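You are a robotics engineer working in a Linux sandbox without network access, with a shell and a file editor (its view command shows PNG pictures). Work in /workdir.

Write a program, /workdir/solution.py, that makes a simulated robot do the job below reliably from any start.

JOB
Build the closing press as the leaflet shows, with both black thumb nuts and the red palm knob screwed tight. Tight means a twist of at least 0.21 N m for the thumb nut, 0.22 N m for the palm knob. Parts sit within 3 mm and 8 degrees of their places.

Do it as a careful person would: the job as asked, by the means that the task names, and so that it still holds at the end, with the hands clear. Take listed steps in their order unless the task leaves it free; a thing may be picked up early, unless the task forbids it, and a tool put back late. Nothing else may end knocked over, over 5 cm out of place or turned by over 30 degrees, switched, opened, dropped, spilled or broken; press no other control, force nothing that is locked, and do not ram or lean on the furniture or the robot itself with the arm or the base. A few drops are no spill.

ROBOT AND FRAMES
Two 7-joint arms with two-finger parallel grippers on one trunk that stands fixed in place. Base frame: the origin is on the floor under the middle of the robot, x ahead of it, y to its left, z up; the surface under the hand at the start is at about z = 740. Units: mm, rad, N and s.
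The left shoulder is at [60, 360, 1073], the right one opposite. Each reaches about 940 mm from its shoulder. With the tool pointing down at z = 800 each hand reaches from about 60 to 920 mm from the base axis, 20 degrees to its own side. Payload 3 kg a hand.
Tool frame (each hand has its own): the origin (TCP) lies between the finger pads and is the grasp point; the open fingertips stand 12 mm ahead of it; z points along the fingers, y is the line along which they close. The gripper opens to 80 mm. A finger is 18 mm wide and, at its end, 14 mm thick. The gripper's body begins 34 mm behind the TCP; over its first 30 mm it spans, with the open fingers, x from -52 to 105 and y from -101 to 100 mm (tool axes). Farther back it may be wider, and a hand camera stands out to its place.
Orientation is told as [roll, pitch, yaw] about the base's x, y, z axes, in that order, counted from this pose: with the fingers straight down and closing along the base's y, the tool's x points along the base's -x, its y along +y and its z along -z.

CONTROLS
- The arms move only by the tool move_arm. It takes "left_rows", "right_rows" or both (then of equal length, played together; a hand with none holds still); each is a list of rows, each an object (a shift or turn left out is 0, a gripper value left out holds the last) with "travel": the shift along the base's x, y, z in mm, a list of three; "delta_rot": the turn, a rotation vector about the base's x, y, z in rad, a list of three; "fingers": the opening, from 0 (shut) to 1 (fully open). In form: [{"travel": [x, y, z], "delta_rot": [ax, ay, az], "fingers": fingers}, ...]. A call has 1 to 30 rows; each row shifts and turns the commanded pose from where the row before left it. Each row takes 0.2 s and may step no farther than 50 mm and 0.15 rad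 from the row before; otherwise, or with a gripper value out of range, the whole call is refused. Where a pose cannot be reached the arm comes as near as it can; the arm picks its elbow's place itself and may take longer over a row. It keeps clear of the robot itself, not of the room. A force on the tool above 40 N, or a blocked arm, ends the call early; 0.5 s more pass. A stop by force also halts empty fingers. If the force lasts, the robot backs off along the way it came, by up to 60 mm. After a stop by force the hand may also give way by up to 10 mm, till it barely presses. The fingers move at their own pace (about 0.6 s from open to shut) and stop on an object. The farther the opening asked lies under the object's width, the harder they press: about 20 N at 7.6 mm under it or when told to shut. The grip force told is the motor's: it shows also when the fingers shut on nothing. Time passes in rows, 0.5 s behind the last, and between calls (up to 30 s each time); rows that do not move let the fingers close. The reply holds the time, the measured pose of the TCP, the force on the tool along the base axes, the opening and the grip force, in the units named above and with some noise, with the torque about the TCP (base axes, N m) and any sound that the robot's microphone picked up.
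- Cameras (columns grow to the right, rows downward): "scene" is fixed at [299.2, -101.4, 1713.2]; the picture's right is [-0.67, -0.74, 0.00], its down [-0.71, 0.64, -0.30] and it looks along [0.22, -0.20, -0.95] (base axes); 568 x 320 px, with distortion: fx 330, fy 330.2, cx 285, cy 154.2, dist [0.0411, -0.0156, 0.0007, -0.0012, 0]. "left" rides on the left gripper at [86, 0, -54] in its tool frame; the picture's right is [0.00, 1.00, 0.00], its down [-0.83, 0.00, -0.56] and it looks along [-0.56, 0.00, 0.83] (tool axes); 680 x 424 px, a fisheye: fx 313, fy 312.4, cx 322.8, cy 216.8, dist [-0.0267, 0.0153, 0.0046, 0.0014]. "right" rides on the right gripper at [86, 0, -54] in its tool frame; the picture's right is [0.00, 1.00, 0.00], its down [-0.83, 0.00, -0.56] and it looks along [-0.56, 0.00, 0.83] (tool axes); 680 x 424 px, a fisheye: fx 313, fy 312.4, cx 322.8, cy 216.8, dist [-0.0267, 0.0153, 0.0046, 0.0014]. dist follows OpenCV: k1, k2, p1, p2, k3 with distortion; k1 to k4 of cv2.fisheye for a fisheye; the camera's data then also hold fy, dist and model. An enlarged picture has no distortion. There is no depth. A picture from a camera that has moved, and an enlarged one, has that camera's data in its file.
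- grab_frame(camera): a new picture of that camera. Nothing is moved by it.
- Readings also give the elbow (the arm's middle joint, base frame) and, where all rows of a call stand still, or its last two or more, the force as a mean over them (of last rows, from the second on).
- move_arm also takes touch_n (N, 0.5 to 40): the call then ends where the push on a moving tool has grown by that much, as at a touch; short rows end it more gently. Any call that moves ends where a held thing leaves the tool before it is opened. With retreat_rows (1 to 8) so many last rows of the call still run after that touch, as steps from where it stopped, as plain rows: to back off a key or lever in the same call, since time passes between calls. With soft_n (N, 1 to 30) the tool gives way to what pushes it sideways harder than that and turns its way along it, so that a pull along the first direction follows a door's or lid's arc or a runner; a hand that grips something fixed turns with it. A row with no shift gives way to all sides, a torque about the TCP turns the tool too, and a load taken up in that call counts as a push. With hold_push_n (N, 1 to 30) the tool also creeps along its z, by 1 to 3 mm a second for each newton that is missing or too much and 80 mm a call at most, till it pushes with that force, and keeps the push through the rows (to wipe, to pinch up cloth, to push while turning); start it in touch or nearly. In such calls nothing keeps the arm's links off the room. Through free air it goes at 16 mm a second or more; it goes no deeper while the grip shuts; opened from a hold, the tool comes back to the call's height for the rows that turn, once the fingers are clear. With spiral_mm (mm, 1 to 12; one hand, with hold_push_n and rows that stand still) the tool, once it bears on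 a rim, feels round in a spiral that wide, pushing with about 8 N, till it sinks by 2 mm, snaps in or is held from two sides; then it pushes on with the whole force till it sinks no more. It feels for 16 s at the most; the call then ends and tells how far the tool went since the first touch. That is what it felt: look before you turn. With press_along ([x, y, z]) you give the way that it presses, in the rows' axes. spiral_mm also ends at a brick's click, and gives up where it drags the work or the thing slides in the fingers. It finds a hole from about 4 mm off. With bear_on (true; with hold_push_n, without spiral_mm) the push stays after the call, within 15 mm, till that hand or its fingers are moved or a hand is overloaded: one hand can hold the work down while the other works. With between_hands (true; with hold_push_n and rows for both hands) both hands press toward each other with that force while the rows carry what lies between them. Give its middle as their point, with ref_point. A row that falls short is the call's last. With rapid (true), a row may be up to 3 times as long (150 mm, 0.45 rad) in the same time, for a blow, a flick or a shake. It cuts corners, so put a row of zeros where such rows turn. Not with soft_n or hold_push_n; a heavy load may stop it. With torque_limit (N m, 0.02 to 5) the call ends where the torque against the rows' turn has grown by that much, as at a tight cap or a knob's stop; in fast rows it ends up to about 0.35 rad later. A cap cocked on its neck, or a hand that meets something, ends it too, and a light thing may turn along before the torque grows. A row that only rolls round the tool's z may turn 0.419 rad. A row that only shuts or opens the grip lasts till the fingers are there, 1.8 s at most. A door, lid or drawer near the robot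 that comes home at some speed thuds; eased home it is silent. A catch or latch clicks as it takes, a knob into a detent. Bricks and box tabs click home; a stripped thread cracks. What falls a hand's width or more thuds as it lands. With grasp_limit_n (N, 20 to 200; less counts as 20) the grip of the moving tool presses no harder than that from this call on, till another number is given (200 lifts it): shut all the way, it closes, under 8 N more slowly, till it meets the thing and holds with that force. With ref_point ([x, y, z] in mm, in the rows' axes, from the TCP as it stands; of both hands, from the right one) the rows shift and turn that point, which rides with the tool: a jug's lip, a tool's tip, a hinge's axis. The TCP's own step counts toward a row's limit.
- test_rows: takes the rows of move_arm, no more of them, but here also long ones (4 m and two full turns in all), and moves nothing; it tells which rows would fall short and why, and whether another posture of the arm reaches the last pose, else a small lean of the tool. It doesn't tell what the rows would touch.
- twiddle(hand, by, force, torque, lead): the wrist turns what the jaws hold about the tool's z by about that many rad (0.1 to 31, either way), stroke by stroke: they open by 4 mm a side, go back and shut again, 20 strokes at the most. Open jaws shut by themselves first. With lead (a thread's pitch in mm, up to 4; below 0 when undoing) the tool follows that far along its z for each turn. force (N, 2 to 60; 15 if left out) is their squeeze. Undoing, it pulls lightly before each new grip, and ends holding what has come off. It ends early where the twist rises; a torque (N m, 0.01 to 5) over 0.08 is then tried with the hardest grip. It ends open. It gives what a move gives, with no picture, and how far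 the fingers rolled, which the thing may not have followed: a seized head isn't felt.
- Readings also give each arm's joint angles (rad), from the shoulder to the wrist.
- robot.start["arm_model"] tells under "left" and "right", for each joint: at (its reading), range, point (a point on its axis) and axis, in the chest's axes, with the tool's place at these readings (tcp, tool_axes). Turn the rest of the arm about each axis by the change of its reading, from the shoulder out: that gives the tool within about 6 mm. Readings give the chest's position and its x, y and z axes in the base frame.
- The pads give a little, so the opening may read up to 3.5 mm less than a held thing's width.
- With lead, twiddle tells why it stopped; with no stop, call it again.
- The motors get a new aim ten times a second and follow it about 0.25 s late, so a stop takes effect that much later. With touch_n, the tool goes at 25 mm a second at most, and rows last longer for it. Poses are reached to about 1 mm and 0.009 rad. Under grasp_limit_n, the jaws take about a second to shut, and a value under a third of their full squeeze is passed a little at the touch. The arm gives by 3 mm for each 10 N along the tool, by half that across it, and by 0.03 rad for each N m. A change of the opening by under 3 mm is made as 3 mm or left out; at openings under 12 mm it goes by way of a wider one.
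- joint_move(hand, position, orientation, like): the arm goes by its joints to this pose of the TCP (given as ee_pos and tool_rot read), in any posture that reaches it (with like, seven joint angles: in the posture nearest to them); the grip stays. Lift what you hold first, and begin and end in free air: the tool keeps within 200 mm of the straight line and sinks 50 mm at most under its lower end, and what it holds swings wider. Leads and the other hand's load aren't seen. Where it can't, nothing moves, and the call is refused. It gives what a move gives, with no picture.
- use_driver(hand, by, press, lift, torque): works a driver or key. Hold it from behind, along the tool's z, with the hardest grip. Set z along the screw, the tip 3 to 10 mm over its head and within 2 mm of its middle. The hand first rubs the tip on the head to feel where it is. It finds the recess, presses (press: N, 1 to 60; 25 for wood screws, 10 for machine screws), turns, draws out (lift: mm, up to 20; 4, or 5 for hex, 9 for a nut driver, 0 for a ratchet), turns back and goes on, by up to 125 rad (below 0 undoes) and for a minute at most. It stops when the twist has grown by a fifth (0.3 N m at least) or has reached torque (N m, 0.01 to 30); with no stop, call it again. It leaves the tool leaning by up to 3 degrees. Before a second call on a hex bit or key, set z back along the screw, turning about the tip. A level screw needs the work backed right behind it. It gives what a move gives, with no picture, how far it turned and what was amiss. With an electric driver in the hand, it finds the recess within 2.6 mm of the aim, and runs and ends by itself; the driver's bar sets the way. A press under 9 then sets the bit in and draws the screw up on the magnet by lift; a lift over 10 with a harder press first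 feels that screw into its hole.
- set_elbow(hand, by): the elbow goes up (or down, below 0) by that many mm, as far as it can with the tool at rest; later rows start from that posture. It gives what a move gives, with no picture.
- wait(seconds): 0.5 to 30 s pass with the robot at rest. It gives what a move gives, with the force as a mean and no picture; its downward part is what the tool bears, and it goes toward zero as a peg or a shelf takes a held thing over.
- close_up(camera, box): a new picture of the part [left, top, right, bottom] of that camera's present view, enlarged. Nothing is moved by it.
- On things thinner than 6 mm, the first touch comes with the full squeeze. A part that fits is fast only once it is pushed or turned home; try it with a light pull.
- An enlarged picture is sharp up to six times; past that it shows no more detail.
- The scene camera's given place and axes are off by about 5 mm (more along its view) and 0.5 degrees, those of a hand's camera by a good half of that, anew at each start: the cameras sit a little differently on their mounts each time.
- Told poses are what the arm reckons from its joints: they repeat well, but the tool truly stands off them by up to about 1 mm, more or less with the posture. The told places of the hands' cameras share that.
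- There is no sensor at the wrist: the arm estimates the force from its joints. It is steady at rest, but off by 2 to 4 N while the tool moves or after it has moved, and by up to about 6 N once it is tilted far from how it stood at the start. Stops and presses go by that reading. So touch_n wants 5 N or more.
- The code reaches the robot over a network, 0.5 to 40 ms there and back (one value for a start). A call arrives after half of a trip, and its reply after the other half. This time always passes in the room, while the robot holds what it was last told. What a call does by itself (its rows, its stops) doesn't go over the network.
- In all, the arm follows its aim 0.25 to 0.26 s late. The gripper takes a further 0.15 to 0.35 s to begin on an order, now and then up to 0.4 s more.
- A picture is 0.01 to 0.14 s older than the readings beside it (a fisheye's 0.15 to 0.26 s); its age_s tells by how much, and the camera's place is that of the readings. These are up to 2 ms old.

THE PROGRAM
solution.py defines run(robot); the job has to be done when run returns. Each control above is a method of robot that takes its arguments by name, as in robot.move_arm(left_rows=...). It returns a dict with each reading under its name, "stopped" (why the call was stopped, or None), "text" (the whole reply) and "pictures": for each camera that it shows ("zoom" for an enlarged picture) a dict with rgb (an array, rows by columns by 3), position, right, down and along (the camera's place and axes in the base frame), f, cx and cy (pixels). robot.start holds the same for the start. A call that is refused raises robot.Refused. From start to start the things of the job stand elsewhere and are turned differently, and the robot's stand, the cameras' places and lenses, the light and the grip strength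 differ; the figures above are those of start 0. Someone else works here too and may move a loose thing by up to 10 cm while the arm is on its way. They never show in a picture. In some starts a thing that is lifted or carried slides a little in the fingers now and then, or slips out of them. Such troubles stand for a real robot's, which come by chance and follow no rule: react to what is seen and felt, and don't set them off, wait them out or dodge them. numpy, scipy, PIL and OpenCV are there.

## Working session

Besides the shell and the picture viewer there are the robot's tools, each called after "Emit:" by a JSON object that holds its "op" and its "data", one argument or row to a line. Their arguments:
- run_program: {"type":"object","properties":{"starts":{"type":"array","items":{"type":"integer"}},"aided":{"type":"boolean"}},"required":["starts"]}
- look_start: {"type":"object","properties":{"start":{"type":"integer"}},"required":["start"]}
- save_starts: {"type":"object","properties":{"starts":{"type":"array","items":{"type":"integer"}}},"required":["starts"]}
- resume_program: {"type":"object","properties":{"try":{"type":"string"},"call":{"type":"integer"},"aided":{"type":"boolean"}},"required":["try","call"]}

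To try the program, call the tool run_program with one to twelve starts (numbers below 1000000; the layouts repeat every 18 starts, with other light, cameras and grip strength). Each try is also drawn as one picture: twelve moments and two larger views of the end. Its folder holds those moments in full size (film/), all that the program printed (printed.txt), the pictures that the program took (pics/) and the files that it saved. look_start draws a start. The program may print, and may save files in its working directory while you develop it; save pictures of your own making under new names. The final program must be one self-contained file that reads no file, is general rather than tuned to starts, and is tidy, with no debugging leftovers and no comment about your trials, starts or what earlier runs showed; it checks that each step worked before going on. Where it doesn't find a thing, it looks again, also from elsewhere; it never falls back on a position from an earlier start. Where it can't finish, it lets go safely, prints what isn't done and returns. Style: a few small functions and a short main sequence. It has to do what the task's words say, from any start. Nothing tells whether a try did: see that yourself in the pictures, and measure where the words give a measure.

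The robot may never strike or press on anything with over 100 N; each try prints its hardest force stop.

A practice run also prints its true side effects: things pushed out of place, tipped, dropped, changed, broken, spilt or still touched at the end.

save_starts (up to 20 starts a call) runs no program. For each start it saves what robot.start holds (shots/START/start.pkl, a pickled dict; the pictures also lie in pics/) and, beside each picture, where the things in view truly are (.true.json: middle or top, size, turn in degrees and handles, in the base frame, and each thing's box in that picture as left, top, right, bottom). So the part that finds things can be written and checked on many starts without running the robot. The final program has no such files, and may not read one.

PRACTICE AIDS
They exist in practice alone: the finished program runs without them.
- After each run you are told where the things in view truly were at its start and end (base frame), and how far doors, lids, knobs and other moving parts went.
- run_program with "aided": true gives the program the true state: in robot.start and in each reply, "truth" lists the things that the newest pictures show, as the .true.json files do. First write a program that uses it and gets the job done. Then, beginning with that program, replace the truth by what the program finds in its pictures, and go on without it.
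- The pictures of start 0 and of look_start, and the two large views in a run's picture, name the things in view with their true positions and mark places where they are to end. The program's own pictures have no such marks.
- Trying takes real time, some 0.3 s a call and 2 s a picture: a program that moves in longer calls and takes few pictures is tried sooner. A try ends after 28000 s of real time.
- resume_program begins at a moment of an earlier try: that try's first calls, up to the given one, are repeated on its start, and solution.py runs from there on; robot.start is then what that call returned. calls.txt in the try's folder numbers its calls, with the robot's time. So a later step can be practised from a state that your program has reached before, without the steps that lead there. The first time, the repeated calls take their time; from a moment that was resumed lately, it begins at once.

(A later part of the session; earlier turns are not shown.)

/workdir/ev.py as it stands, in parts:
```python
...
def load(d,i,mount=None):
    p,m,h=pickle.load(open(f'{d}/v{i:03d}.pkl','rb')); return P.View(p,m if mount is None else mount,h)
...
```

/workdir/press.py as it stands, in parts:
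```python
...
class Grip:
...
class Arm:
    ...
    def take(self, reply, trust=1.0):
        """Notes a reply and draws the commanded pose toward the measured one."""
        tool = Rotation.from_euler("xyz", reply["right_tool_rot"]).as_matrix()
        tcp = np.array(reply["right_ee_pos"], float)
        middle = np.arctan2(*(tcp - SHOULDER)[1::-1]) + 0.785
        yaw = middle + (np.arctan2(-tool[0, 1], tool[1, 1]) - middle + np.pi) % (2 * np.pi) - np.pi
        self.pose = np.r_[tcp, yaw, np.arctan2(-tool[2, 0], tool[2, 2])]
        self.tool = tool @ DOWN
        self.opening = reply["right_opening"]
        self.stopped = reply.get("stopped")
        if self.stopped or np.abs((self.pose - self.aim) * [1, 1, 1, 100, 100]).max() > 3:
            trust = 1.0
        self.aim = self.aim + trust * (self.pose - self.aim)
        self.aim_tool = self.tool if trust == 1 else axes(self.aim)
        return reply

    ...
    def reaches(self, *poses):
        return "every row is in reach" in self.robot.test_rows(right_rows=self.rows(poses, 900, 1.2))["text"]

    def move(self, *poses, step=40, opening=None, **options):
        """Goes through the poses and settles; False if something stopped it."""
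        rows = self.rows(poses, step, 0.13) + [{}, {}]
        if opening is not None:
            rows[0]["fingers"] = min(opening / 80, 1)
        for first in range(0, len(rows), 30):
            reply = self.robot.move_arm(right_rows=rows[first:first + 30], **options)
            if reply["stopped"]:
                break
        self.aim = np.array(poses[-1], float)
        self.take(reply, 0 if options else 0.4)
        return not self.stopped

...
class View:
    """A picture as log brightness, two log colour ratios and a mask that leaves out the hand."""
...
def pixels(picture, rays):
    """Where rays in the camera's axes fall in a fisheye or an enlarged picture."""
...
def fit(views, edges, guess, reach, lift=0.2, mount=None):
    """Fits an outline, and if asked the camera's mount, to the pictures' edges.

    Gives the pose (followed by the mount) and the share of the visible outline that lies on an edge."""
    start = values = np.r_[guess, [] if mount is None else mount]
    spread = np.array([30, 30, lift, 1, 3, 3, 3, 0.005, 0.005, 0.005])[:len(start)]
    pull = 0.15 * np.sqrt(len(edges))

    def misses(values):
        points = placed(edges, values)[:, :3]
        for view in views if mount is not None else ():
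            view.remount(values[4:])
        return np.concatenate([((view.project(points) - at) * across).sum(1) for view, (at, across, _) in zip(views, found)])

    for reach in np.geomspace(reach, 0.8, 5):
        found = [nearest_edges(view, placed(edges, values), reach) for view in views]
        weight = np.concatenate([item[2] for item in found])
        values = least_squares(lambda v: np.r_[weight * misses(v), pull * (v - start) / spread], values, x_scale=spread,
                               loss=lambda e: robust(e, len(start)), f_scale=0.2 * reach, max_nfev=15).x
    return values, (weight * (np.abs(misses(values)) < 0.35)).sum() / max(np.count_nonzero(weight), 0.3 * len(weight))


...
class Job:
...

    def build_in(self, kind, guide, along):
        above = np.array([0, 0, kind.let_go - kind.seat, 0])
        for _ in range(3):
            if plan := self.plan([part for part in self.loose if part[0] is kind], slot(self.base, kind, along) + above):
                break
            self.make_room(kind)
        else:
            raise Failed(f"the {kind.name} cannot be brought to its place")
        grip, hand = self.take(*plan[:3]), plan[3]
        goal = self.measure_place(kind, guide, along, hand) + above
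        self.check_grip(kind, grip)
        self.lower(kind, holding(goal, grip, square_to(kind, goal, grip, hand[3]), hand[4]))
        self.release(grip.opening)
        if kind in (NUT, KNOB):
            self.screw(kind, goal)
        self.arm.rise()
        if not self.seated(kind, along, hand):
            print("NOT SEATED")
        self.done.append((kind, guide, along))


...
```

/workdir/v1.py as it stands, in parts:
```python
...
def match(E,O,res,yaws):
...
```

```bash
cd /workdir; cat solution.py; cat simplan.py; cat data.py; cat ev.py | head -60; ls runs | tail -12; df -h . | tail -1
```

```text
import sys,os,time,pickle; sys.path.insert(0,'/workdir'); sys.dont_write_bytecode=True
import numpy as np, press as P
np.set_printoptions(precision=2,suppress=True,linewidth=170)
def run(robot):
    sys.stdout=open('log.txt','w',buffering=1)
    n=[0]; V0=P.View.__init__
    def vi(s,picture,mount,hidden):
        pickle.dump((picture,mount,hidden),open('v%03d.pkl'%n[0],'wb')); n[0]+=1; V0(s,picture,mount,hidden)
    P.View.__init__=vi
    m0=P.Arm.move
    def mv(s,*poses,**k):
        r=m0(s,*poses,**k); print('move',poses[-1],'err',(s.pose-poses[-1])*[1,1,1,100,100],s.stopped); return r
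    P.Arm.move=mv
    P.park_left(robot); job=P.Job(robot)
    t=time.time(); job.find_base(); print('base',job.base,job.mount*[1,1,1,1e3,1e3,1e3],time.time()-t)
    t=time.time(); job.survey(); print('survey',time.time()-t)
    for k,p in job.loose: print(k.name,p)
    pickle.dump((job.base,job.mount,[(k.name,p) for k,p in job.loose],job.clutter),open('survey.pkl','wb'))
# offline check of the planner on all layouts (true part poses, clutter from surveys where there is one)
from ev import *
import time
class A:
    def reaches(s,*p): return True
CL={}
for d in sorted(glob.glob('runs/*/survey.pkl')): CL[int(d.split('start')[1].split('/')[0])%18]=pickle.load(open(d,'rb'))
for s in map(int,sys.argv[1:]):
    j=P.Job.__new__(P.Job); j.arm=A(); j.done=[]; T=truth(s)
    ps=lambda t:np.array([*t['centre'][:2],740,np.radians(t['yaw'])])
    j.base=ps([t for t in T if t['name']=='press base'][0]); j.loose=[(KINDS[t['name']],ps(t)) for t in T if t['name'] in KINDS]
    j.clutter=CL[s][3] if s in CL else np.zeros((0,3))
    if s in CL: j.loose+=[(P.KNOB,p) for n,p in CL[s][2] if n=='palm knob']
    j.bench=P.Delaunay(np.vstack([P.tops(*p)[:,:2] for p in j.loose]))
    out=[]; t0=time.time()
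    def take(part,grip,hand): j.loose=[o for o in j.loose if o is not part]; out.append('MOVE %s t%.2f'%(part[0].name,hand[4])); return grip
    j.take=take; j.set_down=lambda h,o:out.append('to %s'%h[:2])
    for k,g,al in P.STEPS[:16 if s in CL else 15]:
        goal=P.slot(j.base,k,al)+[0,0,k.let_go-k.seat,0]
        try:
            for _ in range(3):
                plan=j.plan([p for p in j.loose if p[0] is k],goal)
                if plan: break
                j.make_room(k)
            part,grip,a,b=plan; oth=j.obstacles(part)
            r=[]
            for h,q in((a,part[1]),(b,goal)):
                c=P.columns(oth,q); r.append(P.gaps(h,grip.opening,c[c[:,2]>q[2]+grip.tips-1]).min(initial=99))
            st=max(P.strain(a),P.strain(b))
            if abs(a[4])>0.2 or r[0]<7 or r[1]<3.5 or st>0.6 or (grip is not k.grips[0] and k is not P.BLOCK): out.append('%s g%d t%.2f room %.0f/%.0f str %.1f/%.1f'%(k.name.split()[-1],k.grips.index(grip),a[4],*r,P.strain(a),P.strain(b)))
            j.loose=[o for o in j.loose if o is not part]
        except (P.Failed,TypeError) as e: out.append('FAIL '+k.name)
        j.done.append((k,g,al))
    print(s,'%.0fs'%(time.time()-t0),'; '.join(out),flush=True)
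import pickle,json,glob,numpy as np,cv2
np.set_printoptions(precision=2,suppress=True,linewidth=170)
S11=[2,7,9,12,13,16,21,22,23,32,33,26]
def truth(s):
    T={}
    for c in ('scene','left','right'):
        for t in json.load(open(f'/workdir/shots/{s%18}/pics/000_{c}.true.json'))['things']: T[(t['name'],tuple(t['centre']))]=t
    return [t for k,t in sorted(T.items())]
def pk(s,n,run='011'): return pickle.load(open(f'/workdir/runs/{run}_start{s}/{n}.pkl','rb'))
def gam(im,g=0.7): return (255*(np.clip(im,0,255)/255.)**g).astype(np.uint8)
import sys,glob,importlib
from data import *
import press as P
KINDS={k.name:k for k,_,_ in P.STEPS}
def load(d,i,mount=None):
    p,m,h=pickle.load(open(f'{d}/v{i:03d}.pkl','rb')); return P.View(p,m if mount is None else mount,h)
def report(s,base,loose):
    T=truth(s); B=[t for t in T if t['name']=='press base'][0]; out=[]; worst=0
    for name,p in loose:
        c=[np.hypot(*(p[:2]-t['centre'][:2])) for t in T if t['name']==name]
        if name=='palm knob': out.append('knob %s'%p[:2]); continue
        if min(c)>4: out.append('BAD %s %s'%(name,p[:2]))
        else: worst=max(worst,min(c))
    print(s,'base err',base[:2]-B['centre'][:2],'z %.2f yaw %.2f'%(base[2],(np.degrees(base[3])-B['yaw']+90)%180-90),'n',len(loose),'worst %.1f'%worst,out)
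if __name__=='__main__':
    ims=[]
    for d in sorted(glob.glob('runs/012_*')):
        s=int(d.split('start')[1]); base,mount,loose,cl=pickle.load(open(d+'/survey.pkl','rb'))
        report(s,base,loose); print('    mount',mount*[1,1,1,1e3,1e3,1e3],len(cl))
        C=[load(d,i,mount) for i in range(3,9)]
        per=np.array([P.fit([v],P.BASE.edges,base,1.5)[0]-base for v in C]); print('    per view',(per*[1,1,1,57.3]).T[[0,1,3]].round(1).tolist())
        im=np.zeros((300,410,3),np.uint8); o=base[:2]-[300,390]
        col=cv2.applyColorMap(np.clip((cl[:,2]-740)*255/140,0,255).astype(np.uint8),cv2.COLORMAP_TURBO)[:,0]
        for q,c in zip(cl,col): cv2.circle(im,tuple(((q[:2]-o)/2).astype(int)[::-1].tolist()),1,c.tolist(),-1)
        for name,p in loose+[('base',base)]:
            for q in P.tops(KINDS.get(name,P.BASE),p): cv2.circle(im,tuple(((q[:2]-o)/2).astype(int)[::-1].tolist()),0,(255,255,255),-1)
        ims.append(im)
    ims.append(0*ims[0])
    cv2.imwrite('pics/t.png',np.vstack([np.hstack(ims[3*i:3*i+3]) for i in range(3)]))
011_start32
011_start33
011_start7
011_start9
012_start38
012_start41
012_start43
012_start44
012_start45
012_start46
012_start48
012_start49
/dev/vda        252G  2.6G   79G   4% /
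```

```bash
cd /workdir; cat > devrun.py <<'E'
# dev wrapper: logs everything that press.py does
import sys,os,time,pickle,traceback
import numpy as np
np.set_printoptions(precision=2,suppress=True,linewidth=200)
class R:
    def __init__(s,robot): s.r=robot; s.start=robot.start; s.Refused=robot.Refused; s.n=0; s.t=0; s.last=robot.start
    def __getattr__(s,name):
        f=getattr(s.r,name)
        def g(**k):
            try: o=f(**k)
            except s.Refused as e: print('   REFUSED',name,e); raise
            s.n+=1; s.t=o.get('time_s',s.t)
            if name in('move_arm','twiddle','wait','joint_move','set_elbow') and 'right_ee_pos' in o:
                s.last=o
                kk={a:b for a,b in k.items() if 'rows' not in a and a!='hand'}
                extra={a:b for a,b in o.items() if not a.startswith(('left_','right_','chest')) and a not in('text','pictures','time_s','stopped','truth')}
                print('   #%d t%.0f %s%s%s -> %s rot%s F%s T%s op%.1f gf%.0f el%s %s %s'%(s.n,s.t,name[:5],len(k.get('right_rows',[])),kk or '',np.array(o['right_ee_pos']),np.array(o['right_tool_rot']),np.round(o['right_ft_force'],0),np.array(o['right_torque']),o['right_opening'],o['right_grip_force'],np.round(o['right_elbow']),o['stopped'] or '',extra or ''))
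            elif name=='test_rows' and 'every row' not in o['text']: print('   #%d test_rows'%s.n,o['text'][:200].replace('\n',' '))
            return o
        return g
def instrument(P,robot,held_pics=True):
    sys.stdout=open('log.txt','w',buffering=1)
    r=R(robot); n=[0]; V0=P.View.__init__
    def vi(s,picture,mount,hidden):
        pickle.dump((picture,mount,hidden),open('v%03d.pkl'%n[0],'wb')); s.n=n[0]; n[0]+=1; V0(s,picture,mount,hidden)
    P.View.__init__=vi
    f0=P.fit; nf=[0]
    def fit(views,edges,guess,reach,*a,**k):
        o=f0(views,edges,guess,reach,*a,**k)
        name=[q.name for q in vars(P).values() if isinstance(q,P.Kind) and q.edges is edges] or ['?']
        pickle.dump(([v.n for v in views],name[0],edges,guess,reach,a,k,o),open('f%03d.pkl'%nf[0],'wb'))
        print('  fit f%03d'%nf[0],name[0],'v%d-%d'%(views[0].n,views[-1].n),o[0][:4],'d',(o[0][:4]-guess)*[1,1,1,57.3],'q %.2f'%o[1]); nf[0]+=1; return o
    P.fit=fit
    def wrap(name):
        m=getattr(P.Job,name)
        def show(a):
            if isinstance(a,P.Kind): return a.name
            if isinstance(a,(tuple,list)): return '('+' '.join(show(b) for b in a)+')'
            if isinstance(a,P.Grip): return 'Grip(%.0f,%.1f,%.1f,%.2f)'%(a.width,a.tips,a.along,a.turn)
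            if isinstance(a,np.ndarray) and a.size>8: return 'arr'
            return str(a)
        def w(s,*a,**k):
            print(('STEP' if name=='build_in' else ' >'+name),'t%.0f #%d'%(r.t,r.n),show(a)); t=time.process_time()
            try: o=m(s,*a,**k)
            except P.Failed as e: print(' FAILED',name,e); raise
            if o is not None or name=='plan': print(' <'+name,show(o),'cpu %.1f'%(time.process_time()-t))
            if name=='survey':
                pickle.dump((s.base,s.mount,[(k.name,p) for k,p in s.loose],s.clutter),open('survey%s.pkl'%('' if s.surveys==1 else s.surveys),'wb'))
            return o
        setattr(P.Job,name,w)
    for name in 'find_base survey plan take set_down make_room measure_place lower screw seated build_in'.split():
        if hasattr(P.Job,name): wrap(name)
    if held_pics:
        c0=P.Job.check_grip; nh=[0]
        def cg(s,kind,grip):
            pic=r.close_up(camera='right',box=[173,124,473,424])['pictures']['zoom']
            pickle.dump((pic,s.mount,kind.name,(grip.width,grip.tips,grip.along,grip.turn),s.arm.pose,s.arm.tool,s.arm.opening,r.t),open('h%03d.pkl'%nh[0],'wb'))
            print('  held h%03d'%nh[0],kind.name,s.arm.opening); nh[0]+=1
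            return c0(s,kind,grip)
        P.Job.check_grip=cg
    return r
def main(P,robot,**k):
    r=instrument(P,robot,**k)
    try: P.run(r); print('END t%.0f'%r.t)
    except Exception: print('CRASH',traceback.format_exc()); raise
E
cat > solution.py <<'E'
import sys; sys.path.insert(0,'/workdir'); sys.dont_write_bytecode=True
import press as P, devrun
def run(robot): devrun.main(P,robot)
E
python3 - <<'E'
import pickle,glob,numpy as np
import sys; sys.path.insert(0,'/workdir')
import press as P
p,m,h=pickle.load(open('/workdir/runs/012_start38/v000.pkl','rb'))
print(P.pixels(p,(np.array([[0,0,0],[0,0,12],[0,0,45.],[0,0,-15]])-[86,0,-54])@np.array([[0, 1, 0], [-0.827, 0, -0.562], [-0.562, 0, 0.827]]).T))
E
```

```text
[[322.8        345.36530862]
 [322.8        316.30861394]
 [322.8        253.76328176]
 [322.8        386.9331467 ]]
```

Emit:
{"op": "run_program", "data": {
  "starts": [55,57,59,61]
}}

```text
start 55: the program ran to its end; ended at 1083 s after 626 calls; force stops 0; side effects: none; picture: runs/013_start55/film.png
truly, at the start (base frame, mm): press base middle [495.0, -390.0, 796.0], turned -90.0 degrees; die block middle [375.0, -435.0, 748.0], turned 4.0 degrees; ram plate middle [639.0, -410.0, 762.0], turned -92.0 degrees; keeper bar middle [408.0, -575.0, 745.0], turned -85.0 degrees; lock nest middle [358.0, -342.0, 753.0], turned -179.0 degrees; locating pin middle [400.0, -326.0, 759.0], turned -9.0 degrees; punch middle [331.0, -101.0, 762.0], turned -9.0 degrees; stop collar middle [616.0, -214.0, 754.0], turned 10.0 degrees; return spring middle [507.0, -641.0, 758.0], turned 3.0 degrees; lock nest middle [479.0, -168.0, 753.0], turned 63.0 degrees; locating pin middle [413.0, -106.0, 759.0], turned 37.0 degrees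; punch middle [396.0, -290.0, 762.0], turned -67.0 degrees; stop collar middle [504.0, -556.0, 754.0], turned 87.0 degrees; return spring middle [724.0, -578.0, 758.0], turned 68.0 degrees; thumb nut middle [328.0, -295.0, 748.0], turned 155.0 degrees; thumb nut middle [576.0, -543.0, 748.0], turned 57.0 degrees
truly, at the end (base frame, mm): press base middle [480.0, -389.0, 796.0], turned -89.0 degrees; die block middle [479.0, -389.0, 768.0], turned 91.0 degrees; ram plate middle [480.0, -389.0, 846.0], turned -89.0 degrees; keeper bar middle [479.0, -389.0, 851.0], turned -91.0 degrees; lock nest middle [479.0, -371.0, 773.0], turned 91.0 degrees; locating pin middle [479.0, -344.0, 769.0], turned -146.0 degrees; punch middle [480.0, -370.0, 824.0], turned -28.0 degrees; stop collar middle [478.0, -309.0, 774.0], turned 12.0 degrees; return spring middle [479.0, -309.0, 806.0], turned 4.0 degrees; lock nest middle [479.0, -407.0, 773.0], turned 91.0 degrees; locating pin middle [480.0, -434.0, 769.0], turned 72.0 degrees; punch middle [480.0, -407.0, 824.0], turned -21.0 degrees; stop collar middle [481.0, -469.0, 774.0], turned 88.0 degrees; return spring middle [482.0, -469.0, 806.0], turned 69.0 degrees; thumb nut middle [479.0, -309.0, 844.0], turned 29.0 degrees; thumb nut middle [482.0, -469.0, 844.0], turned 73.0 degrees

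start 57: the program ran to its end; ended at 1272 s after 735 calls; force stops 0; side effects: none; picture: runs/013_start57/film.png
truly, at the start (base frame, mm): press base middle [526.0, -303.0, 796.0], turned -93.0 degrees; die block middle [358.0, -242.0, 748.0], turned -92.0 degrees; ram plate middle [642.0, -337.0, 762.0], turned -93.0 degrees; keeper bar middle [419.0, -517.0, 745.0], turned -138.0 degrees; lock nest middle [315.0, -60.0, 753.0], turned -69.0 degrees; locating pin middle [468.0, -116.0, 759.0], turned -140.0 degrees; punch middle [413.0, -311.0, 762.0], turned 1.0 degrees; stop collar middle [534.0, -129.0, 754.0], turned -91.0 degrees; return spring middle [299.0, -313.0, 758.0], turned -129.0 degrees; lock nest middle [604.0, -95.0, 753.0], turned -30.0 degrees; locating pin middle [535.0, -3.0, 759.0], turned -157.0 degrees; punch middle [408.0, -228.0, 762.0], turned 141.0 degrees; stop collar middle [636.0, -202.0, 754.0], turned -143.0 degrees; return spring middle [481.0, -471.0, 758.0], turned 60.0 degrees; thumb nut middle [387.0, -382.0, 748.0], turned -69.0 degrees; thumb nut middle [345.0, -470.0, 748.0], turned -176.0 degrees
truly, at the end (base frame, mm): press base middle [517.0, -303.0, 796.0], turned -93.0 degrees; die block middle [516.0, -302.0, 768.0], turned -93.0 degrees; ram plate middle [517.0, -303.0, 846.0], turned -93.0 degrees; keeper bar middle [516.0, -303.0, 851.0], turned -90.0 degrees; lock nest middle [517.0, -284.0, 773.0], turned -93.0 degrees; locating pin middle [514.0, -347.0, 769.0], turned -111.0 degrees; punch middle [517.0, -285.0, 824.0], turned 48.0 degrees; stop collar middle [513.0, -382.0, 774.0], turned -92.0 degrees; return spring middle [521.0, -223.0, 806.0], turned -120.0 degrees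; lock nest middle [516.0, -320.0, 773.0], turned 87.0 degrees; locating pin middle [519.0, -257.0, 769.0], turned 75.0 degrees; punch middle [516.0, -320.0, 824.0], turned -178.0 degrees; stop collar middle [521.0, -223.0, 774.0], turned -127.0 degrees; return spring middle [512.0, -382.0, 806.0], turned 60.0 degrees; thumb nut middle [513.0, -383.0, 844.0], turned -99.0 degrees; thumb nut middle [521.0, -223.0, 844.0], turned 128.0 degrees

start 59: the program ran to its end; ended at 1065 s after 615 calls; force stops 0; side effects: none; picture: runs/013_start59/film.png
truly, at the start (base frame, mm): press base middle [604.0, -320.0, 796.0], turned -98.0 degrees; die block middle [414.0, -108.0, 748.0], turned -91.0 degrees; ram plate middle [724.0, -340.0, 762.0], turned -103.0 degrees; keeper bar middle [499.0, -266.0, 745.0], turned 177.0 degrees; lock nest middle [589.0, -128.0, 753.0], turned 154.0 degrees; locating pin middle [710.0, -174.0, 759.0], turned 35.0 degrees; punch middle [424.0, -212.0, 762.0], turned -54.0 degrees; stop collar middle [487.0, -414.0, 754.0], turned 114.0 degrees; return spring middle [745.0, -506.0, 758.0], turned 149.0 degrees; lock nest middle [729.0, -129.0, 753.0], turned 86.0 degrees; locating pin middle [512.0, -323.0, 759.0], turned -122.0 degrees; punch middle [465.0, -330.0, 762.0], turned 118.0 degrees; stop collar middle [676.0, -132.0, 754.0], turned -8.0 degrees; return spring middle [472.0, -510.0, 758.0], turned -137.0 degrees; thumb nut middle [811.0, -566.0, 748.0], turned -175.0 degrees; thumb nut middle [561.0, -514.0, 748.0], turned -55.0 degrees
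truly, at the end (base frame, mm): press base middle [597.0, -319.0, 796.0], turned -97.0 degrees; die block middle [597.0, -319.0, 768.0], turned -97.0 degrees; ram plate middle [596.0, -319.0, 846.0], turned -97.0 degrees; keeper bar middle [596.0, -319.0, 851.0], turned -100.0 degrees; lock nest middle [594.0, -337.0, 773.0], turned -96.0 degrees; locating pin middle [591.0, -364.0, 769.0], turned 36.0 degrees; punch middle [594.0, -337.0, 824.0], turned -17.0 degrees; stop collar middle [587.0, -399.0, 774.0], turned 116.0 degrees; return spring middle [587.0, -398.0, 806.0], turned 150.0 degrees; lock nest middle [598.0, -301.0, 773.0], turned -97.0 degrees; locating pin middle [602.0, -274.0, 769.0], turned 134.0 degrees; punch middle [598.0, -302.0, 824.0], turned 165.0 degrees; stop collar middle [607.0, -240.0, 774.0], turned 2.0 degrees; return spring middle [606.0, -240.0, 806.0], turned -136.0 degrees; thumb nut middle [607.0, -240.0, 844.0], turned -164.0 degrees; thumb nut middle [587.0, -399.0, 844.0], turned -77.0 degrees

start 61: the program ran to its end; ended at 1081 s after 660 calls; force stops 0; side effects: none; picture: runs/013_start61/film.png
truly, at the start (base frame, mm): press base middle [695.0, -332.0, 796.0], turned -90.0 degrees; die block middle [547.0, -249.0, 748.0], turned 146.0 degrees; ram plate middle [811.0, -368.0, 762.0], turned 105.0 degrees; keeper bar middle [731.0, -514.0, 745.0], turned 28.0 degrees; lock nest middle [839.0, -184.0, 753.0], turned -82.0 degrees; locating pin middle [710.0, -121.0, 759.0], turned 177.0 degrees; punch middle [704.0, -152.0, 762.0], turned -13.0 degrees; stop collar middle [506.0, -116.0, 754.0], turned 89.0 degrees; return spring middle [627.0, -600.0, 758.0], turned -50.0 degrees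; lock nest middle [788.0, -166.0, 753.0], turned -161.0 degrees; locating pin middle [535.0, -458.0, 759.0], turned -113.0 degrees; punch middle [595.0, -458.0, 762.0], turned -150.0 degrees; stop collar middle [745.0, -60.0, 754.0], turned -93.0 degrees; return spring middle [605.0, -323.0, 758.0], turned -96.0 degrees; thumb nut middle [778.0, -227.0, 748.0], turned -68.0 degrees; thumb nut middle [591.0, -533.0, 748.0], turned 169.0 degrees
truly, at the end (base frame, mm): press base middle [695.0, -332.0, 796.0], turned -89.0 degrees; die block middle [695.0, -333.0, 768.0], turned 91.0 degrees; ram plate middle [695.0, -332.0, 846.0], turned 90.0 degrees; keeper bar middle [695.0, -333.0, 851.0], turned -90.0 degrees; lock nest middle [695.0, -315.0, 773.0], turned 90.0 degrees; locating pin middle [696.0, -377.0, 769.0], turned -166.0 degrees; punch middle [695.0, -350.0, 824.0], turned 21.0 degrees; stop collar middle [696.0, -412.0, 774.0], turned 47.0 degrees; return spring middle [696.0, -412.0, 806.0], turned -51.0 degrees; lock nest middle [696.0, -351.0, 773.0], turned -90.0 degrees; locating pin middle [694.0, -288.0, 769.0], turned 68.0 degrees; punch middle [695.0, -314.0, 824.0], turned -125.0 degrees; stop collar middle [694.0, -252.0, 774.0], turned -94.0 degrees; return spring middle [694.0, -251.0, 806.0], turned -78.0 degrees; thumb nut middle [696.0, -412.0, 844.0], turned 146.0 degrees; thumb nut middle [694.0, -252.0, 847.0], turned -95.0 degrees
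```

```bash
cd /workdir
for d in runs/013_*; do echo == $d; grep -E "TROUBLE|NOT SEATED|FAILED|END|CRASH|REFUSED|spiral|make_room|test_rows" $d/log.txt | cut -c1-330; done
```

```text
== runs/013_start55
 FAILED lower the palm knob did not go in
 FAILED build_in the palm knob did not go in
TROUBLE the palm knob did not go in
 FAILED lower the palm knob did not go in
 FAILED build_in the palm knob did not go in
TROUBLE the palm knob did not go in
 FAILED lower the palm knob did not go in
 FAILED build_in the palm knob did not go in
TROUBLE the palm knob did not go in
END t1082
== runs/013_start57
 FAILED lower the lock nest did not go in
 FAILED build_in the lock nest did not go in
TROUBLE the lock nest did not go in
 FAILED lower the lock nest did not go in
 FAILED build_in the lock nest did not go in
TROUBLE the lock nest did not go in
 FAILED lower the palm knob did not go in
 FAILED build_in the palm knob did not go in
TROUBLE the palm knob did not go in
 FAILED measure_place the ram plate is no longer where it was
 FAILED build_in the ram plate is no longer where it was
TROUBLE the ram plate is no longer where it was
 FAILED measure_place the ram plate is no longer where it was
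 FAILED build_in the ram plate is no longer where it was
TROUBLE the ram plate is no longer where it was
END t1272
== runs/013_start59
   #72 t109 move_3{'hold_push_n': 8, 'spiral_mm': 4, 'press_along': [0, 0, -1]} -> [ 600.7 -350.7  778.1] rot[0.   0.15 1.43] F[-2. -1.  0.] T[-0.04 -0.03 -0.17] op35.6 gf33 el[ 290. -432. 1293.] stopped in row 3 (right hand): it sank and bears again, or is held from two sides; the commanded pose is now the measured one {"right 
   #150 t202 move_3{'hold_push_n': 8, 'spiral_mm': 4, 'press_along': [0, 0, -1]} -> [ 602.4 -337.8  790.6] rot[0.   0.   1.43] F[-1.  0. -0.] T[-0.07 -0.14 -0.13] op18.1 gf33 el[ 278. -477. 1286.] stopped in row 3 (right hand): it sank and bears again, or is held from two sides; the commanded pose is now the measured one {"right
 FAILED lower the palm knob did not go in
 FAILED build_in the palm knob did not go in
TROUBLE the palm knob did not go in
 FAILED measure_place the ram plate is no longer where it was
 FAILED build_in the ram plate is no longer where it was
TROUBLE the ram plate is no longer where it was
 FAILED measure_place the ram plate is no longer where it was
 FAILED build_in the ram plate is no longer where it was
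TROUBLE the ram plate is no longer where it was
END t1064
== runs/013_start61
   #149 t196 move_3{'hold_push_n': 8, 'spiral_mm': 4, 'press_along': [0, 0, -1]} -> [ 696.5 -350.1  790.5] rot[0.   0.   1.57] F[-1. -2.  2.] T[0.29 0.07 0.04] op18.2 gf39 el[ 313. -517. 1207.] stopped in row 3 (right hand): it sank and bears again, or is held from two sides; the commanded pose is now the measured one {"right jo
   #175 t229 move_3{'hold_push_n': 8, 'spiral_mm': 4, 'press_along': [0, 0, -1]} -> [ 695.8 -313.5  789.9] rot[ 0.01  0.   -1.57] F[-1. -2.  4.] T[ 0.14 -0.05 -0.04] op18.2 gf39 el[ 325. -402. 1259.] stopped in row 3 (right hand): it sank and bears again, or is held from two sides; the commanded pose is now the measured one {"ri
   #361 t621 move_3{'hold_push_n': 8, 'spiral_mm': 4, 'press_along': [0, 0, -1]} -> [ 695.2 -251.3  860.9] rot[ 0.   -0.15  0.85] F[-2. -8. 11.] T[0.17 0.37 0.  ] op29.0 gf40 el[ 290. -348. 1304.]  {"right joints allow a turn about the tool's z of": [3.316, -3.491], 'the right tool went since the first touch': [-0.3, 0.0, 0.0]}
NOT SEATED
 FAILED measure_place the ram plate is no longer where it was
 FAILED build_in the ram plate is no longer where it was
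TROUBLE the ram plate is no longer where it was
 FAILED measure_place the ram plate is no longer where it was
 FAILED build_in the ram plate is no longer where it was
TROUBLE the ram plate is no longer where it was
 FAILED measure_place the ram plate is no longer where it was
 FAILED build_in the ram plate is no longer where it was
TROUBLE the ram plate is no longer where it was
 FAILED measure_place the ram plate is no longer where it was
 FAILED build_in the ram plate is no longer where it was
TROUBLE the ram plate is no longer where it was
END t1081
```

View /workdir/runs/013_start55/film.png

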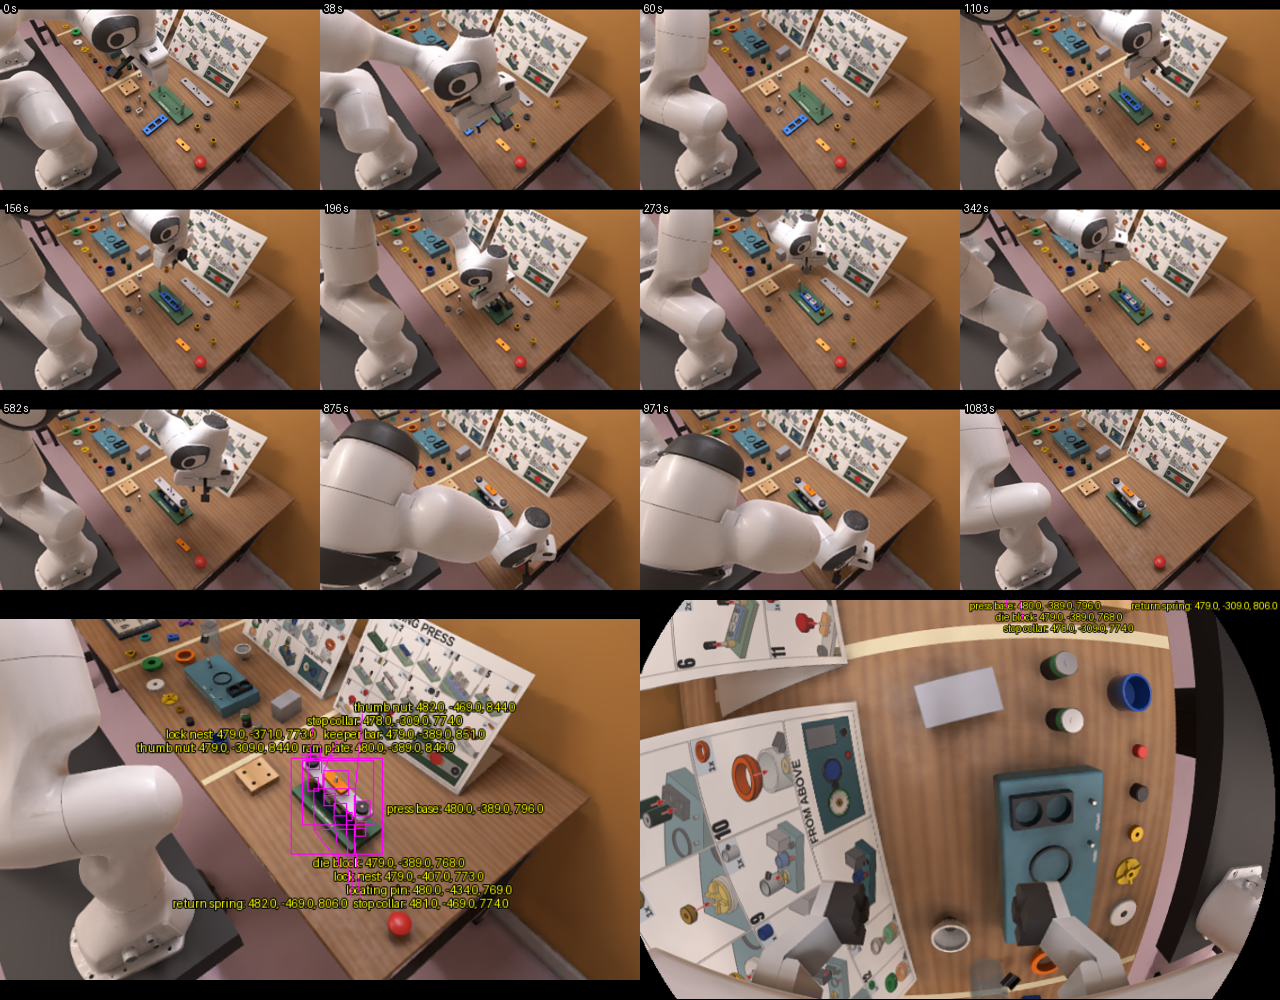

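```bash
cd /workdir; cat > lg.py <<'E'
import sys,re
# compact log: lg.py dir first_step last_step
L=open(sys.argv[1]+'/log.txt').read().split('\n'); a,b=int(sys.argv[2]),int(sys.argv[3]); n=-1
for l in L:
    if l.startswith('STEP'): n+=1
    if a<=n<=b:
        if re.match(r'   #\d+ t\d+ move_\d+ ->',l) and 'stopped' not in l and len(sys.argv)<5: continue
        l=re.sub(r"""["']right joints allow a turn about the tool's z of["']: \[[^]]*\],? ?""",'',l).replace('{}','')
        l=re.sub(r' rot\[[^]]*\]| el\[[^]]*\]|; the commanded pose is now the measured one| \(right hand\)','',l); l=re.sub(r' +',' ',l)
        if l.startswith((' held',' >plan',' >take',' >measure',' <measure',' >seated')): continue
        print(l[:int(sys.argv[5]) if len(sys.argv)>5 else 260])
E
python3 lg.py runs/013_start55 9 15
```

```text
STEP t358 #285 (ram plate base 0)
 <plan ((ram plate [ 639.28 -410. 740.02 1.54]) Grip(8,22.0,0.0,-0.80) [ 639.28 -410. 774.02 0.74 0. ] [ 494.66 -390.55 858. 0.77 0. ]) cpu 0.3
 fit f048 ram plate v79-80 [ 638.92 -409.24 740.01 1.54] d [-0.36 0.76 -0.01 0.04] q 0.77
 #292 t366 move_9{'touch_n': 10} -> [ 638.8 -409.1 773.5] F[ 1. 1. -1.] T[-0.01 0.06 0.12] op16.7 gf0 
 #293 t367 move_1{'grasp_limit_n': 60} -> [ 638.9 -409.1 773.5] F[ 1. 0. -1.] T[-0.16 0.07 0.14] op7.1 gf44 
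 <take Grip(8,21.5,0.1,-0.80) cpu 0.2
 fit f049 base v81-82 [ 494.69 -390.06 739.97 1.57] d [ 0.03 0.49 -0.03 -0.02] q 0.65
 >lower t373 #301 (ram plate [ 494.75 -390.01 857.49 0.77 0. ])
 #303 t376 move_5{'touch_n': 10} -> [ 494.8 -390.2 888.7] F[-0. -1. -3.] T[ 0.27 -0.13 0.2 ] op7.1 gf44 
 #304 t378 move_8{'touch_n': 7} -> [ 495.4 -389.9 881.2] F[-1. 0. -2.] T[ 0.08 -0.18 0.09] op7.1 gf44 
 #305 t381 move_11{'touch_n': 9} -> [ 495.1 -389.6 857.7] F[ 0. 0. -0.] T[0.16 0.08 0.14] op7.1 gf44 
 #306 t382 move_1{'grasp_limit_n': 60} -> [ 495.1 -389.5 856.6] F[0. 0. 0.] T[ 0. -0.04 0.16] op17.1 gf0 
 fit f050 ram plate v83-84 [ 494.65 -389.55 824.17 1.56] d [-0.04 0.51 0.17 -0.56] q 0.85
 <seated True cpu 0.1
STEP t386 #311 (thumb nut base -80)
 <plan ((thumb nut [ 576.01 -543.32 739.91 0.18]) Grip(29,5.0,0.0,0.00) [ 576.01 -543.32 756.91 0.25 0. ] [ 494.67 -470.06 860. 0.85 0. ]) cpu 1.0
 fit f051 thumb nut v85-86 [ 576.2 -542.91 739.9 0.18] d [ 0.19 0.41 -0.02 0.02] q 0.77
 #318 t394 move_7{'touch_n': 10} -> [ 576. -542.8 756.7] F[-0. -0. -1.] T[ 0.17 -0.15 0.22] op38.1 gf0 
 #319 t395 move_1{'grasp_limit_n': 60} -> [ 576. -542.8 756.7] F[-0. -0. -1.] T[ 0.17 -0.15 0.22] op29.1 gf44 
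 <take Grip(29,4.8,-0.2,0.00) cpu 0.2
 fit f052 base v87-88 [ 494.95 -389.68 739.99 1.57] d [ 0.26 0.38 -0.01 0.01] q 0.62
 >lower t402 #327 (thumb nut [ 494.84 -469.8 859.8 0.85 0. ])
 #329 t405 move_5{'touch_n': 10} -> [ 495.3 -469.8 872. ] F[-1. -0. 0.] T[ 0.18 -0.13 0.22] op29.1 gf44 
 #330 t407 move_8{'touch_n': 7} -> [ 495.1 -469.8 864.4] F[-1. 0. -2.] T[ 0.02 -0.13 0.17] op29.1 gf44 
 #331 t408 move_4{'touch_n': 9} -> [ 494.9 -469.9 860.3] F[ 0. -1. -1.] T[ 0.06 -0.1 0.2 ] op29.1 gf44 stopped in row 3: the force on the tool changed by as much as was asked; the commanded pose now lies on the row's line, as far along as the tool got {'stoppe
 #332 t409 move_1{'grasp_limit_n': 60} -> [ 494.9 -469.9 860.3] F[ 0. -0. -2.] T[ 0.07 -0.14 0.19] op39.1 gf0 
 >screw t409 #332 (thumb nut [ 494.95 -469.68 843. 1.57])
 #334 t482 twidd0{'by': 31, 'force': 20, 'torque': 0.35, 'lead': 1.25} -> [ 494.6 -470.4 857.7] F[-0. -0. -0.] T[ 0.15 -0.07 0.12] op45.3 gf0 {'fingers rolled': 19.897, 'strokes': 7}
 #335 t549 twidd0{'by': 31, 'force': 20, 'torque': 0.35, 'lead': 1.25} -> [ 495.4 -469.4 856.7] F[ 0. -1. -1.] T[ 0.2 -0.08 0.12] op45.9 gf0 {'fingers rolled': 15.708, 'strokes': 6}
 #336 t576 twidd0{'by': 31, 'force': 20, 'torque': 0.35, 'lead': 1.25} -> [ 494.4 -470.7 856. ] F[ 0. 0. -1.] T[ 0.12 -0.01 0.12] op42.8 gf0 the twist at the wrist rose to the torque asked for {'fingers rolled': 2.601, 'strokes': 3}
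 fit f053 thumb nut v89-90 [ 494.12 -469.96 836.58 1.45] d [-0.83 -0.28 0.58 -7.2 ] q 0.71
 <seated True cpu 0.1
STEP t584 #341 (thumb nut base 80)
 <plan ((thumb nut [ 328.08 -294.95 739.95 0.15]) Grip(29,5.0,0.0,0.00) [ 328.08 -294.95 757.56 3.1 -0.15] [ 494.95 -309.68 860.61 1.3 -0.15]) cpu 0.4
 fit f054 thumb nut v91-92 [ 327.49 -294.85 739.98 0.15] d [-0.58 0.1 0.03 -0.02] q 0.73
 #348 t594 move_7{'touch_n': 10} -> [ 327.1 -295.3 758. ] F[ 0. -0. -2.] T[ 0.26 -0.05 0.15] op38.8 gf0 
 #349 t596 move_1{'grasp_limit_n': 60} -> [ 327.2 -295.2 758. ] F[-0. -1. -1.] T[ 0.21 -0.18 0.1 ] op27.0 gf44 
 <take Grip(29,5.4,0.3,0.00) cpu 0.2
 fit f055 base v93-94 [ 494.64 -391.31 740.01 1.57] d [-0.31 -1.63 0.01 -0.07] q 0.38
 >lower t604 #357 (thumb nut [ 494.82 -311.04 861.02 1.3 -0.15])
 #359 t608 move_5{'touch_n': 10} -> [ 494.7 -310.9 873.1] F[-2. 1. -1.] T[ 0.13 -0.24 0.13] op27.0 gf44 
 #360 t610 move_8{'touch_n': 7} -> [ 495.2 -309.8 865.3] F[0. 5. 1.] T[0.01 0.06 0.14] op27.0 gf44 
 #361 t611 move_4{'touch_n': 9} -> [ 495.1 -309.2 861. ] F[0. 1. 1.] T[ 0.13 -0.09 0.21] op27.0 gf44 stopped in row 3: the force on the tool changed by as much as was asked; the commanded pose now lies on the row's line, as far along as the tool got {'stopped 
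 #362 t612 move_1{'grasp_limit_n': 60} -> [ 495.1 -309.2 861. ] F[0. 0. 0.] T[ 0.16 -0.11 0.22] op38.1 gf0 
 >screw t612 #362 (thumb nut [ 494.74 -311.31 843. 1.57])
 #364 t683 twidd0{'by': 31, 'force': 20, 'torque': 0.35, 'lead': 1.25} -> [ 494.6 -310.3 857. ] F[-1. 1. -1.] T[-0.01 -0.02 0.12] op44.3 gf0 {'fingers rolled': 20.071, 'strokes': 7}
 #365 t749 twidd0{'by': 31, 'force': 20, 'torque': 0.35, 'lead': 1.25} -> [ 494. -309.8 856.1] F[ 0. 1. -2.] T[ 0.11 -0.08 0.09] op42.5 gf0 {'fingers rolled': 15.533, 'strokes': 6}
 #366 t775 twidd0{'by': 31, 'force': 20, 'torque': 0.35, 'lead': 1.25} -> [ 493.7 -309.9 856. ] F[-1. 1. -1.] T[ 0.05 -0.1 0.08] op42.5 gf0 the twist at the wrist rose to the torque asked for {'fingers rolled': 2.182, 'strokes': 3}
 fit f056 thumb nut v95-96 [ 493.67 -310. 836.48 1.58] d [-1.07 1.31 0.48 0.51] q 0.65
 <seated True cpu 0.1
STEP t782 #371 (punch ram plate -18)
 <plan ((punch [ 395.93 -289.89 740.04 0.12]) Grip(14,35.5,0.0,0.00) [ 395.93 -289.89 787.54 0.4 0. ] [ 494.62 -409.31 849.5 1.45 0. ]) cpu 0.5
 fit f057 punch v97-98 [ 395.32 -290. 740.06 0.27] d [-0.6 -0.11 0.02 8.98] q 0.81
 #378 t790 move_6{'touch_n': 10} -> [ 395.4 -289.4 787.8] F[ 0. 0. -0.] T[0.03 0. 0.17] op23.2 gf0 
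 #379 t791 move_1{'grasp_limit_n': 60} -> [ 395.5 -289.5 787.9] F[ 0. -0. 1.] T[ 0.07 -0.01 0.07] op12.7 gf44 
 <take Grip(14,35.8,0.4,0.00) cpu 0.1
 fit f058 base v99-100 [ 494.14 -389.72 740. 1.57] d [-0.5 1.58 -0. 0.25] q 0.39
 fit f059 ram plate v99-100 [ 494.06 -389.36 824.04 1.56] d [-0.08 0.37 0.04 -0.52] q 0.71
 >lower t798 #387 (punch [ 493.99 -407. 849.84 1.45 0. ])
 #389 t801 move_5{'touch_n': 10} -> [ 494.2 -407. 887.1] F[-0. 2. -0.] T[ 0.07 -0.05 0.18] op12.7 gf44 
 #390 t803 move_8{'touch_n': 7} -> [ 493.8 -407.1 879.4] F[-1. 0. -1.] T[ 0.1 -0.11 0.19] op12.7 gf44 
 #391 t806 move_13{'touch_n': 9} -> [ 493.7 -407.1 849.9] F[ 1. 1. -0.] T[ 0.16 -0.01 0.07] op12.4 gf44 stopped in row 12: the force on the tool changed by as much as was asked; the commanded pose now lies on the row's line, as far along as the tool got {'stop
 #392 t807 move_1{'grasp_limit_n': 60} -> [ 493.6 -407.1 849.9] F[ 0. 1. -0.] T[ 0.15 -0.01 0.07] op23.6 gf0 
 fit f060 punch v101-102 [ 493.57 -407.59 802.19 1.37] d [ -0.63 0.13 0.19 -11.96] q 0.63
 <seated True cpu 0.1
STEP t812 #397 (punch ram plate 18)
 <plan ((punch [ 331.11 -100.73 740.04 0.26]) Grip(14,35.5,0.0,0.00) [ 331.11 -100.73 787.54 1.75 0. ] [ 494.09 -371.72 849.5 1.45 0. ]) cpu 0.2
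 fit f061 punch v103-104 [ 330.36 -100.9 740.05 0.33] d [-0.75 -0.16 0.02 3.93] q 0.82
 #404 t820 move_7{'touch_n': 10} -> [ 330.4 -101.2 787.4] F[-0. -1. -1.] T[0.29 0.02 0.22] op23.6 gf0 
 #405 t821 move_1{'grasp_limit_n': 60} -> [ 330.4 -101.1 787.4] F[ 0. -1. -1.] T[0.28 0.02 0.22] op12.4 gf44 
 <take Grip(14,35.3,-0.2,0.00) cpu 0.1
 fit f062 base v105-106 [ 493.59 -390.31 740. 1.57] d [-0.55 -0.59 -0. -0.04] q 0.27
 fit f063 ram plate v105-106 [ 493.99 -389.8 823.99 1.57] d [ 0.4 0.51 -0.01 -0.44] q 0.65
 >lower t827 #413 (punch [ 494.06 -372.01 849.35 1.45 0. ])
 #415 t830 move_5{'touch_n': 10} -> [ 493.7 -371.9 886.6] F[-0. 1. -0.] T[-0.08 -0.04 0.25] op12.4 gf44 
 #416 t832 move_8{'touch_n': 7} -> [ 493.7 -372. 879.2] F[ 1. 1. -0.] T[-0.11 0.01 0.18] op12.4 gf44 
 #417 t835 move_13{'touch_n': 9} -> [ 493.6 -372.1 850. ] F[1. 0. 0.] T[ 0.18 -0.03 0.12] op12.4 gf44 stopped in row 13: the force on the tool changed by as much as was asked; the commanded pose now lies on the row's line, as far along as the tool got {'stoppe
 #418 t836 move_1{'grasp_limit_n': 60} -> [ 493.7 -372.1 850. ] F[1. 0. 0.] T[ 0.19 -0.02 0.12] op23.2 gf0 
 fit f064 punch v107-108 [ 493.61 -371.25 801.62 1.81] d [ 0.06 1.06 -0.38 13.47] q 0.58
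 <seated True cpu 0.1
STEP t841 #423 (keeper bar ram plate 0)
 <plan ((keeper bar [ 408.85 -575.52 739.95 1.67]) Grip(24,2.0,0.0,0.00) [ 408.85 -575.52 753.95 1.67 0. ] [ 493.59 -390.31 860. 1.57 0. ]) cpu 0.1
 fit f065 keeper bar v109-110 [ 408.03 -574.79 739.95 1.67] d [-0.82 0.73 0. -0.05] q 0.91
 #430 t848 move_6{'touch_n': 10} -> [ 408.5 -575.2 754.3] F[ 1. 2. -0.] T[-0.03 0.11 0.06] op33.2 gf0 
 #431 t849 move_1{'grasp_limit_n': 60} -> [ 408.6 -575.2 754.2] F[ 1. 2. -0.] T[-0.03 0.12 0.06] op22.9 gf44 
 <take Grip(24,2.2,-0.5,0.00) cpu 0.1
 fit f066 base v111-112 [ 494.09 -390.04 740. 1.57] d [ 0.5 0.27 -0. -0.06] q 0.33
 fit f067 ram plate v111-112 [ 494.09 -389.62 824.05 1.57] d [ 0. 0.42 0.05 -0.41] q 0.54
 >lower t855 #439 (keeper bar [ 494.09 -390.08 860.25 1.57 0. ])
 #441 t859 move_5{'touch_n': 10} -> [ 494.1 -390.6 885.3] F[ 0. 1. -0.] T[-0.01 -0.02 0.22] op22.9 gf44 
 #442 t861 move_8{'touch_n': 7} -> [ 493.7 -390.3 877.2] F[-1. 0. -3.] T[-0.06 -0.12 0.18] op22.9 gf44 
 #443 t863 move_9{'touch_n': 9} -> [ 494. -390.4 860. ] F[-1. 1. 0.] T[ 0.07 -0.13 0.15] op22.9 gf44 stopped in row 9: the force on the tool changed by as much as was asked; the commanded pose now lies on the row's line, as far along as the tool got {'stopped 
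 #444 t864 move_1{'grasp_limit_n': 60} -> [ 494. -390.4 859.9] F[-1. 1. -0.] T[ 0.07 -0.13 0.14] op32.9 gf0 
 fit f068 keeper bar v113-114 [ 493.74 -390.27 846.4 1.56] d [-0.35 -0.23 0.4 -0.51] q 0.92
 <seated True cpu 0.1
STEP t869 #449 (palm knob ram plate 0)
 <plan ((palm knob [ 407.09 -672.29 739.97 0.11]) Grip(44,17.0,0.0,0.00) [ 407.09 -672.29 768.97 0.85 0. ] [ 494.09 -390.04 889. 0.85 0. ]) cpu 0.1
 fit f069 palm knob v115-116 [ 407.28 -671.58 740. 0.11] d [ 0.19 0.71 0.03 -0.07] q 0.75
 #456 t877 move_8{'touch_n': 10} -> [ 407.8 -671.9 769.2] F[-0. 0. -1.] T[0.02 0. 0.15] op53.0 gf0 
 #457 t879 move_1{'grasp_limit_n': 60} -> [ 407.7 -671.9 769. ] F[-0. 0. -1.] T[0.04 0.01 0.15] op42.8 gf44 
 <take Grip(44,17.0,0.0,0.00) cpu 0.2
 fit f070 base v117-118 [ 493.99 -390.31 740.02 1.57] d [-0.1 -0.27 0.02 0.12] q 0.60
 fit f071 ram plate v117-118 [ 493.91 -390.04 824.02 1.57] d [-0.09 0.28 0.02 -0.5 ] q 0.61
 >lower t885 #465 (palm knob [ 493.93 -390.01 889. 0.85 0. ])
 #467 t888 move_5{'touch_n': 10} -> [ 494.2 -389.9 899.4] F[-2. 1. -2.] T[-0.01 -0.15 0.1 ] op42.8 gf44 
 #468 t890 move_8{'touch_n': 7} -> [ 494.2 -389.3 891.9] F[-1. 2. -0.] T[ 0.13 -0.13 0.16] op42.8 gf44 stopped in row 7: the force on the tool changed by as much as was asked; the commanded pose now lies on the row's line, as far along as the tool got {'stoppe
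 #469 t891 move_4{'touch_n': 9} -> [ 494.2 -389.3 891.9] F[-1. -1. -2.] T[ 0.23 -0.18 0.12] op42.8 gf44 stopped in row 3: the force on the tool changed by as much as was asked; the commanded pose now lies on the row's line, as far along as the tool got {'stopp
 #470 t892 move_4{'touch_n': 9} -> [ 494.2 -389.3 891.9] F[-1. 0. -0.] T[ 0.27 -0.16 0.13] op42.8 gf44 stopped in row 2: the force on the tool changed by as much as was asked; the commanded pose now lies on the row's line, as far along as the tool got {'stoppe
 FAILED lower the palm knob did not go in
 FAILED build_in the palm knob did not go in
TROUBLE the palm knob did not go in
 >set_down t892 #470 ([ 407.28 -671.58 769. 0.85 0. ] 53.8)
 #473 t900 move_9{'touch_n': 7} -> [ 406.7 -671.6 769.3] F[-0. -2. 0.] T[0.19 0.07 0.19] op42.8 gf44 stopped in row 9: the force on the tool changed by as much as was asked; the commanded pose now lies on the row's line, as far along as the tool got {'stopped 
 #474 t902 move_1{'grasp_limit_n': 60} -> [ 406.8 -671.6 769.4] F[-0. -2. 0.] T[0.19 0.07 0.19] op53.6 gf0 
 >survey t904 #475 ()
 fit f072 palm knob v119-134 [ 406.48 -672.02 739.97 0. ] d [-0.51 -1.71 -0.03 0.14] q 0.59
```

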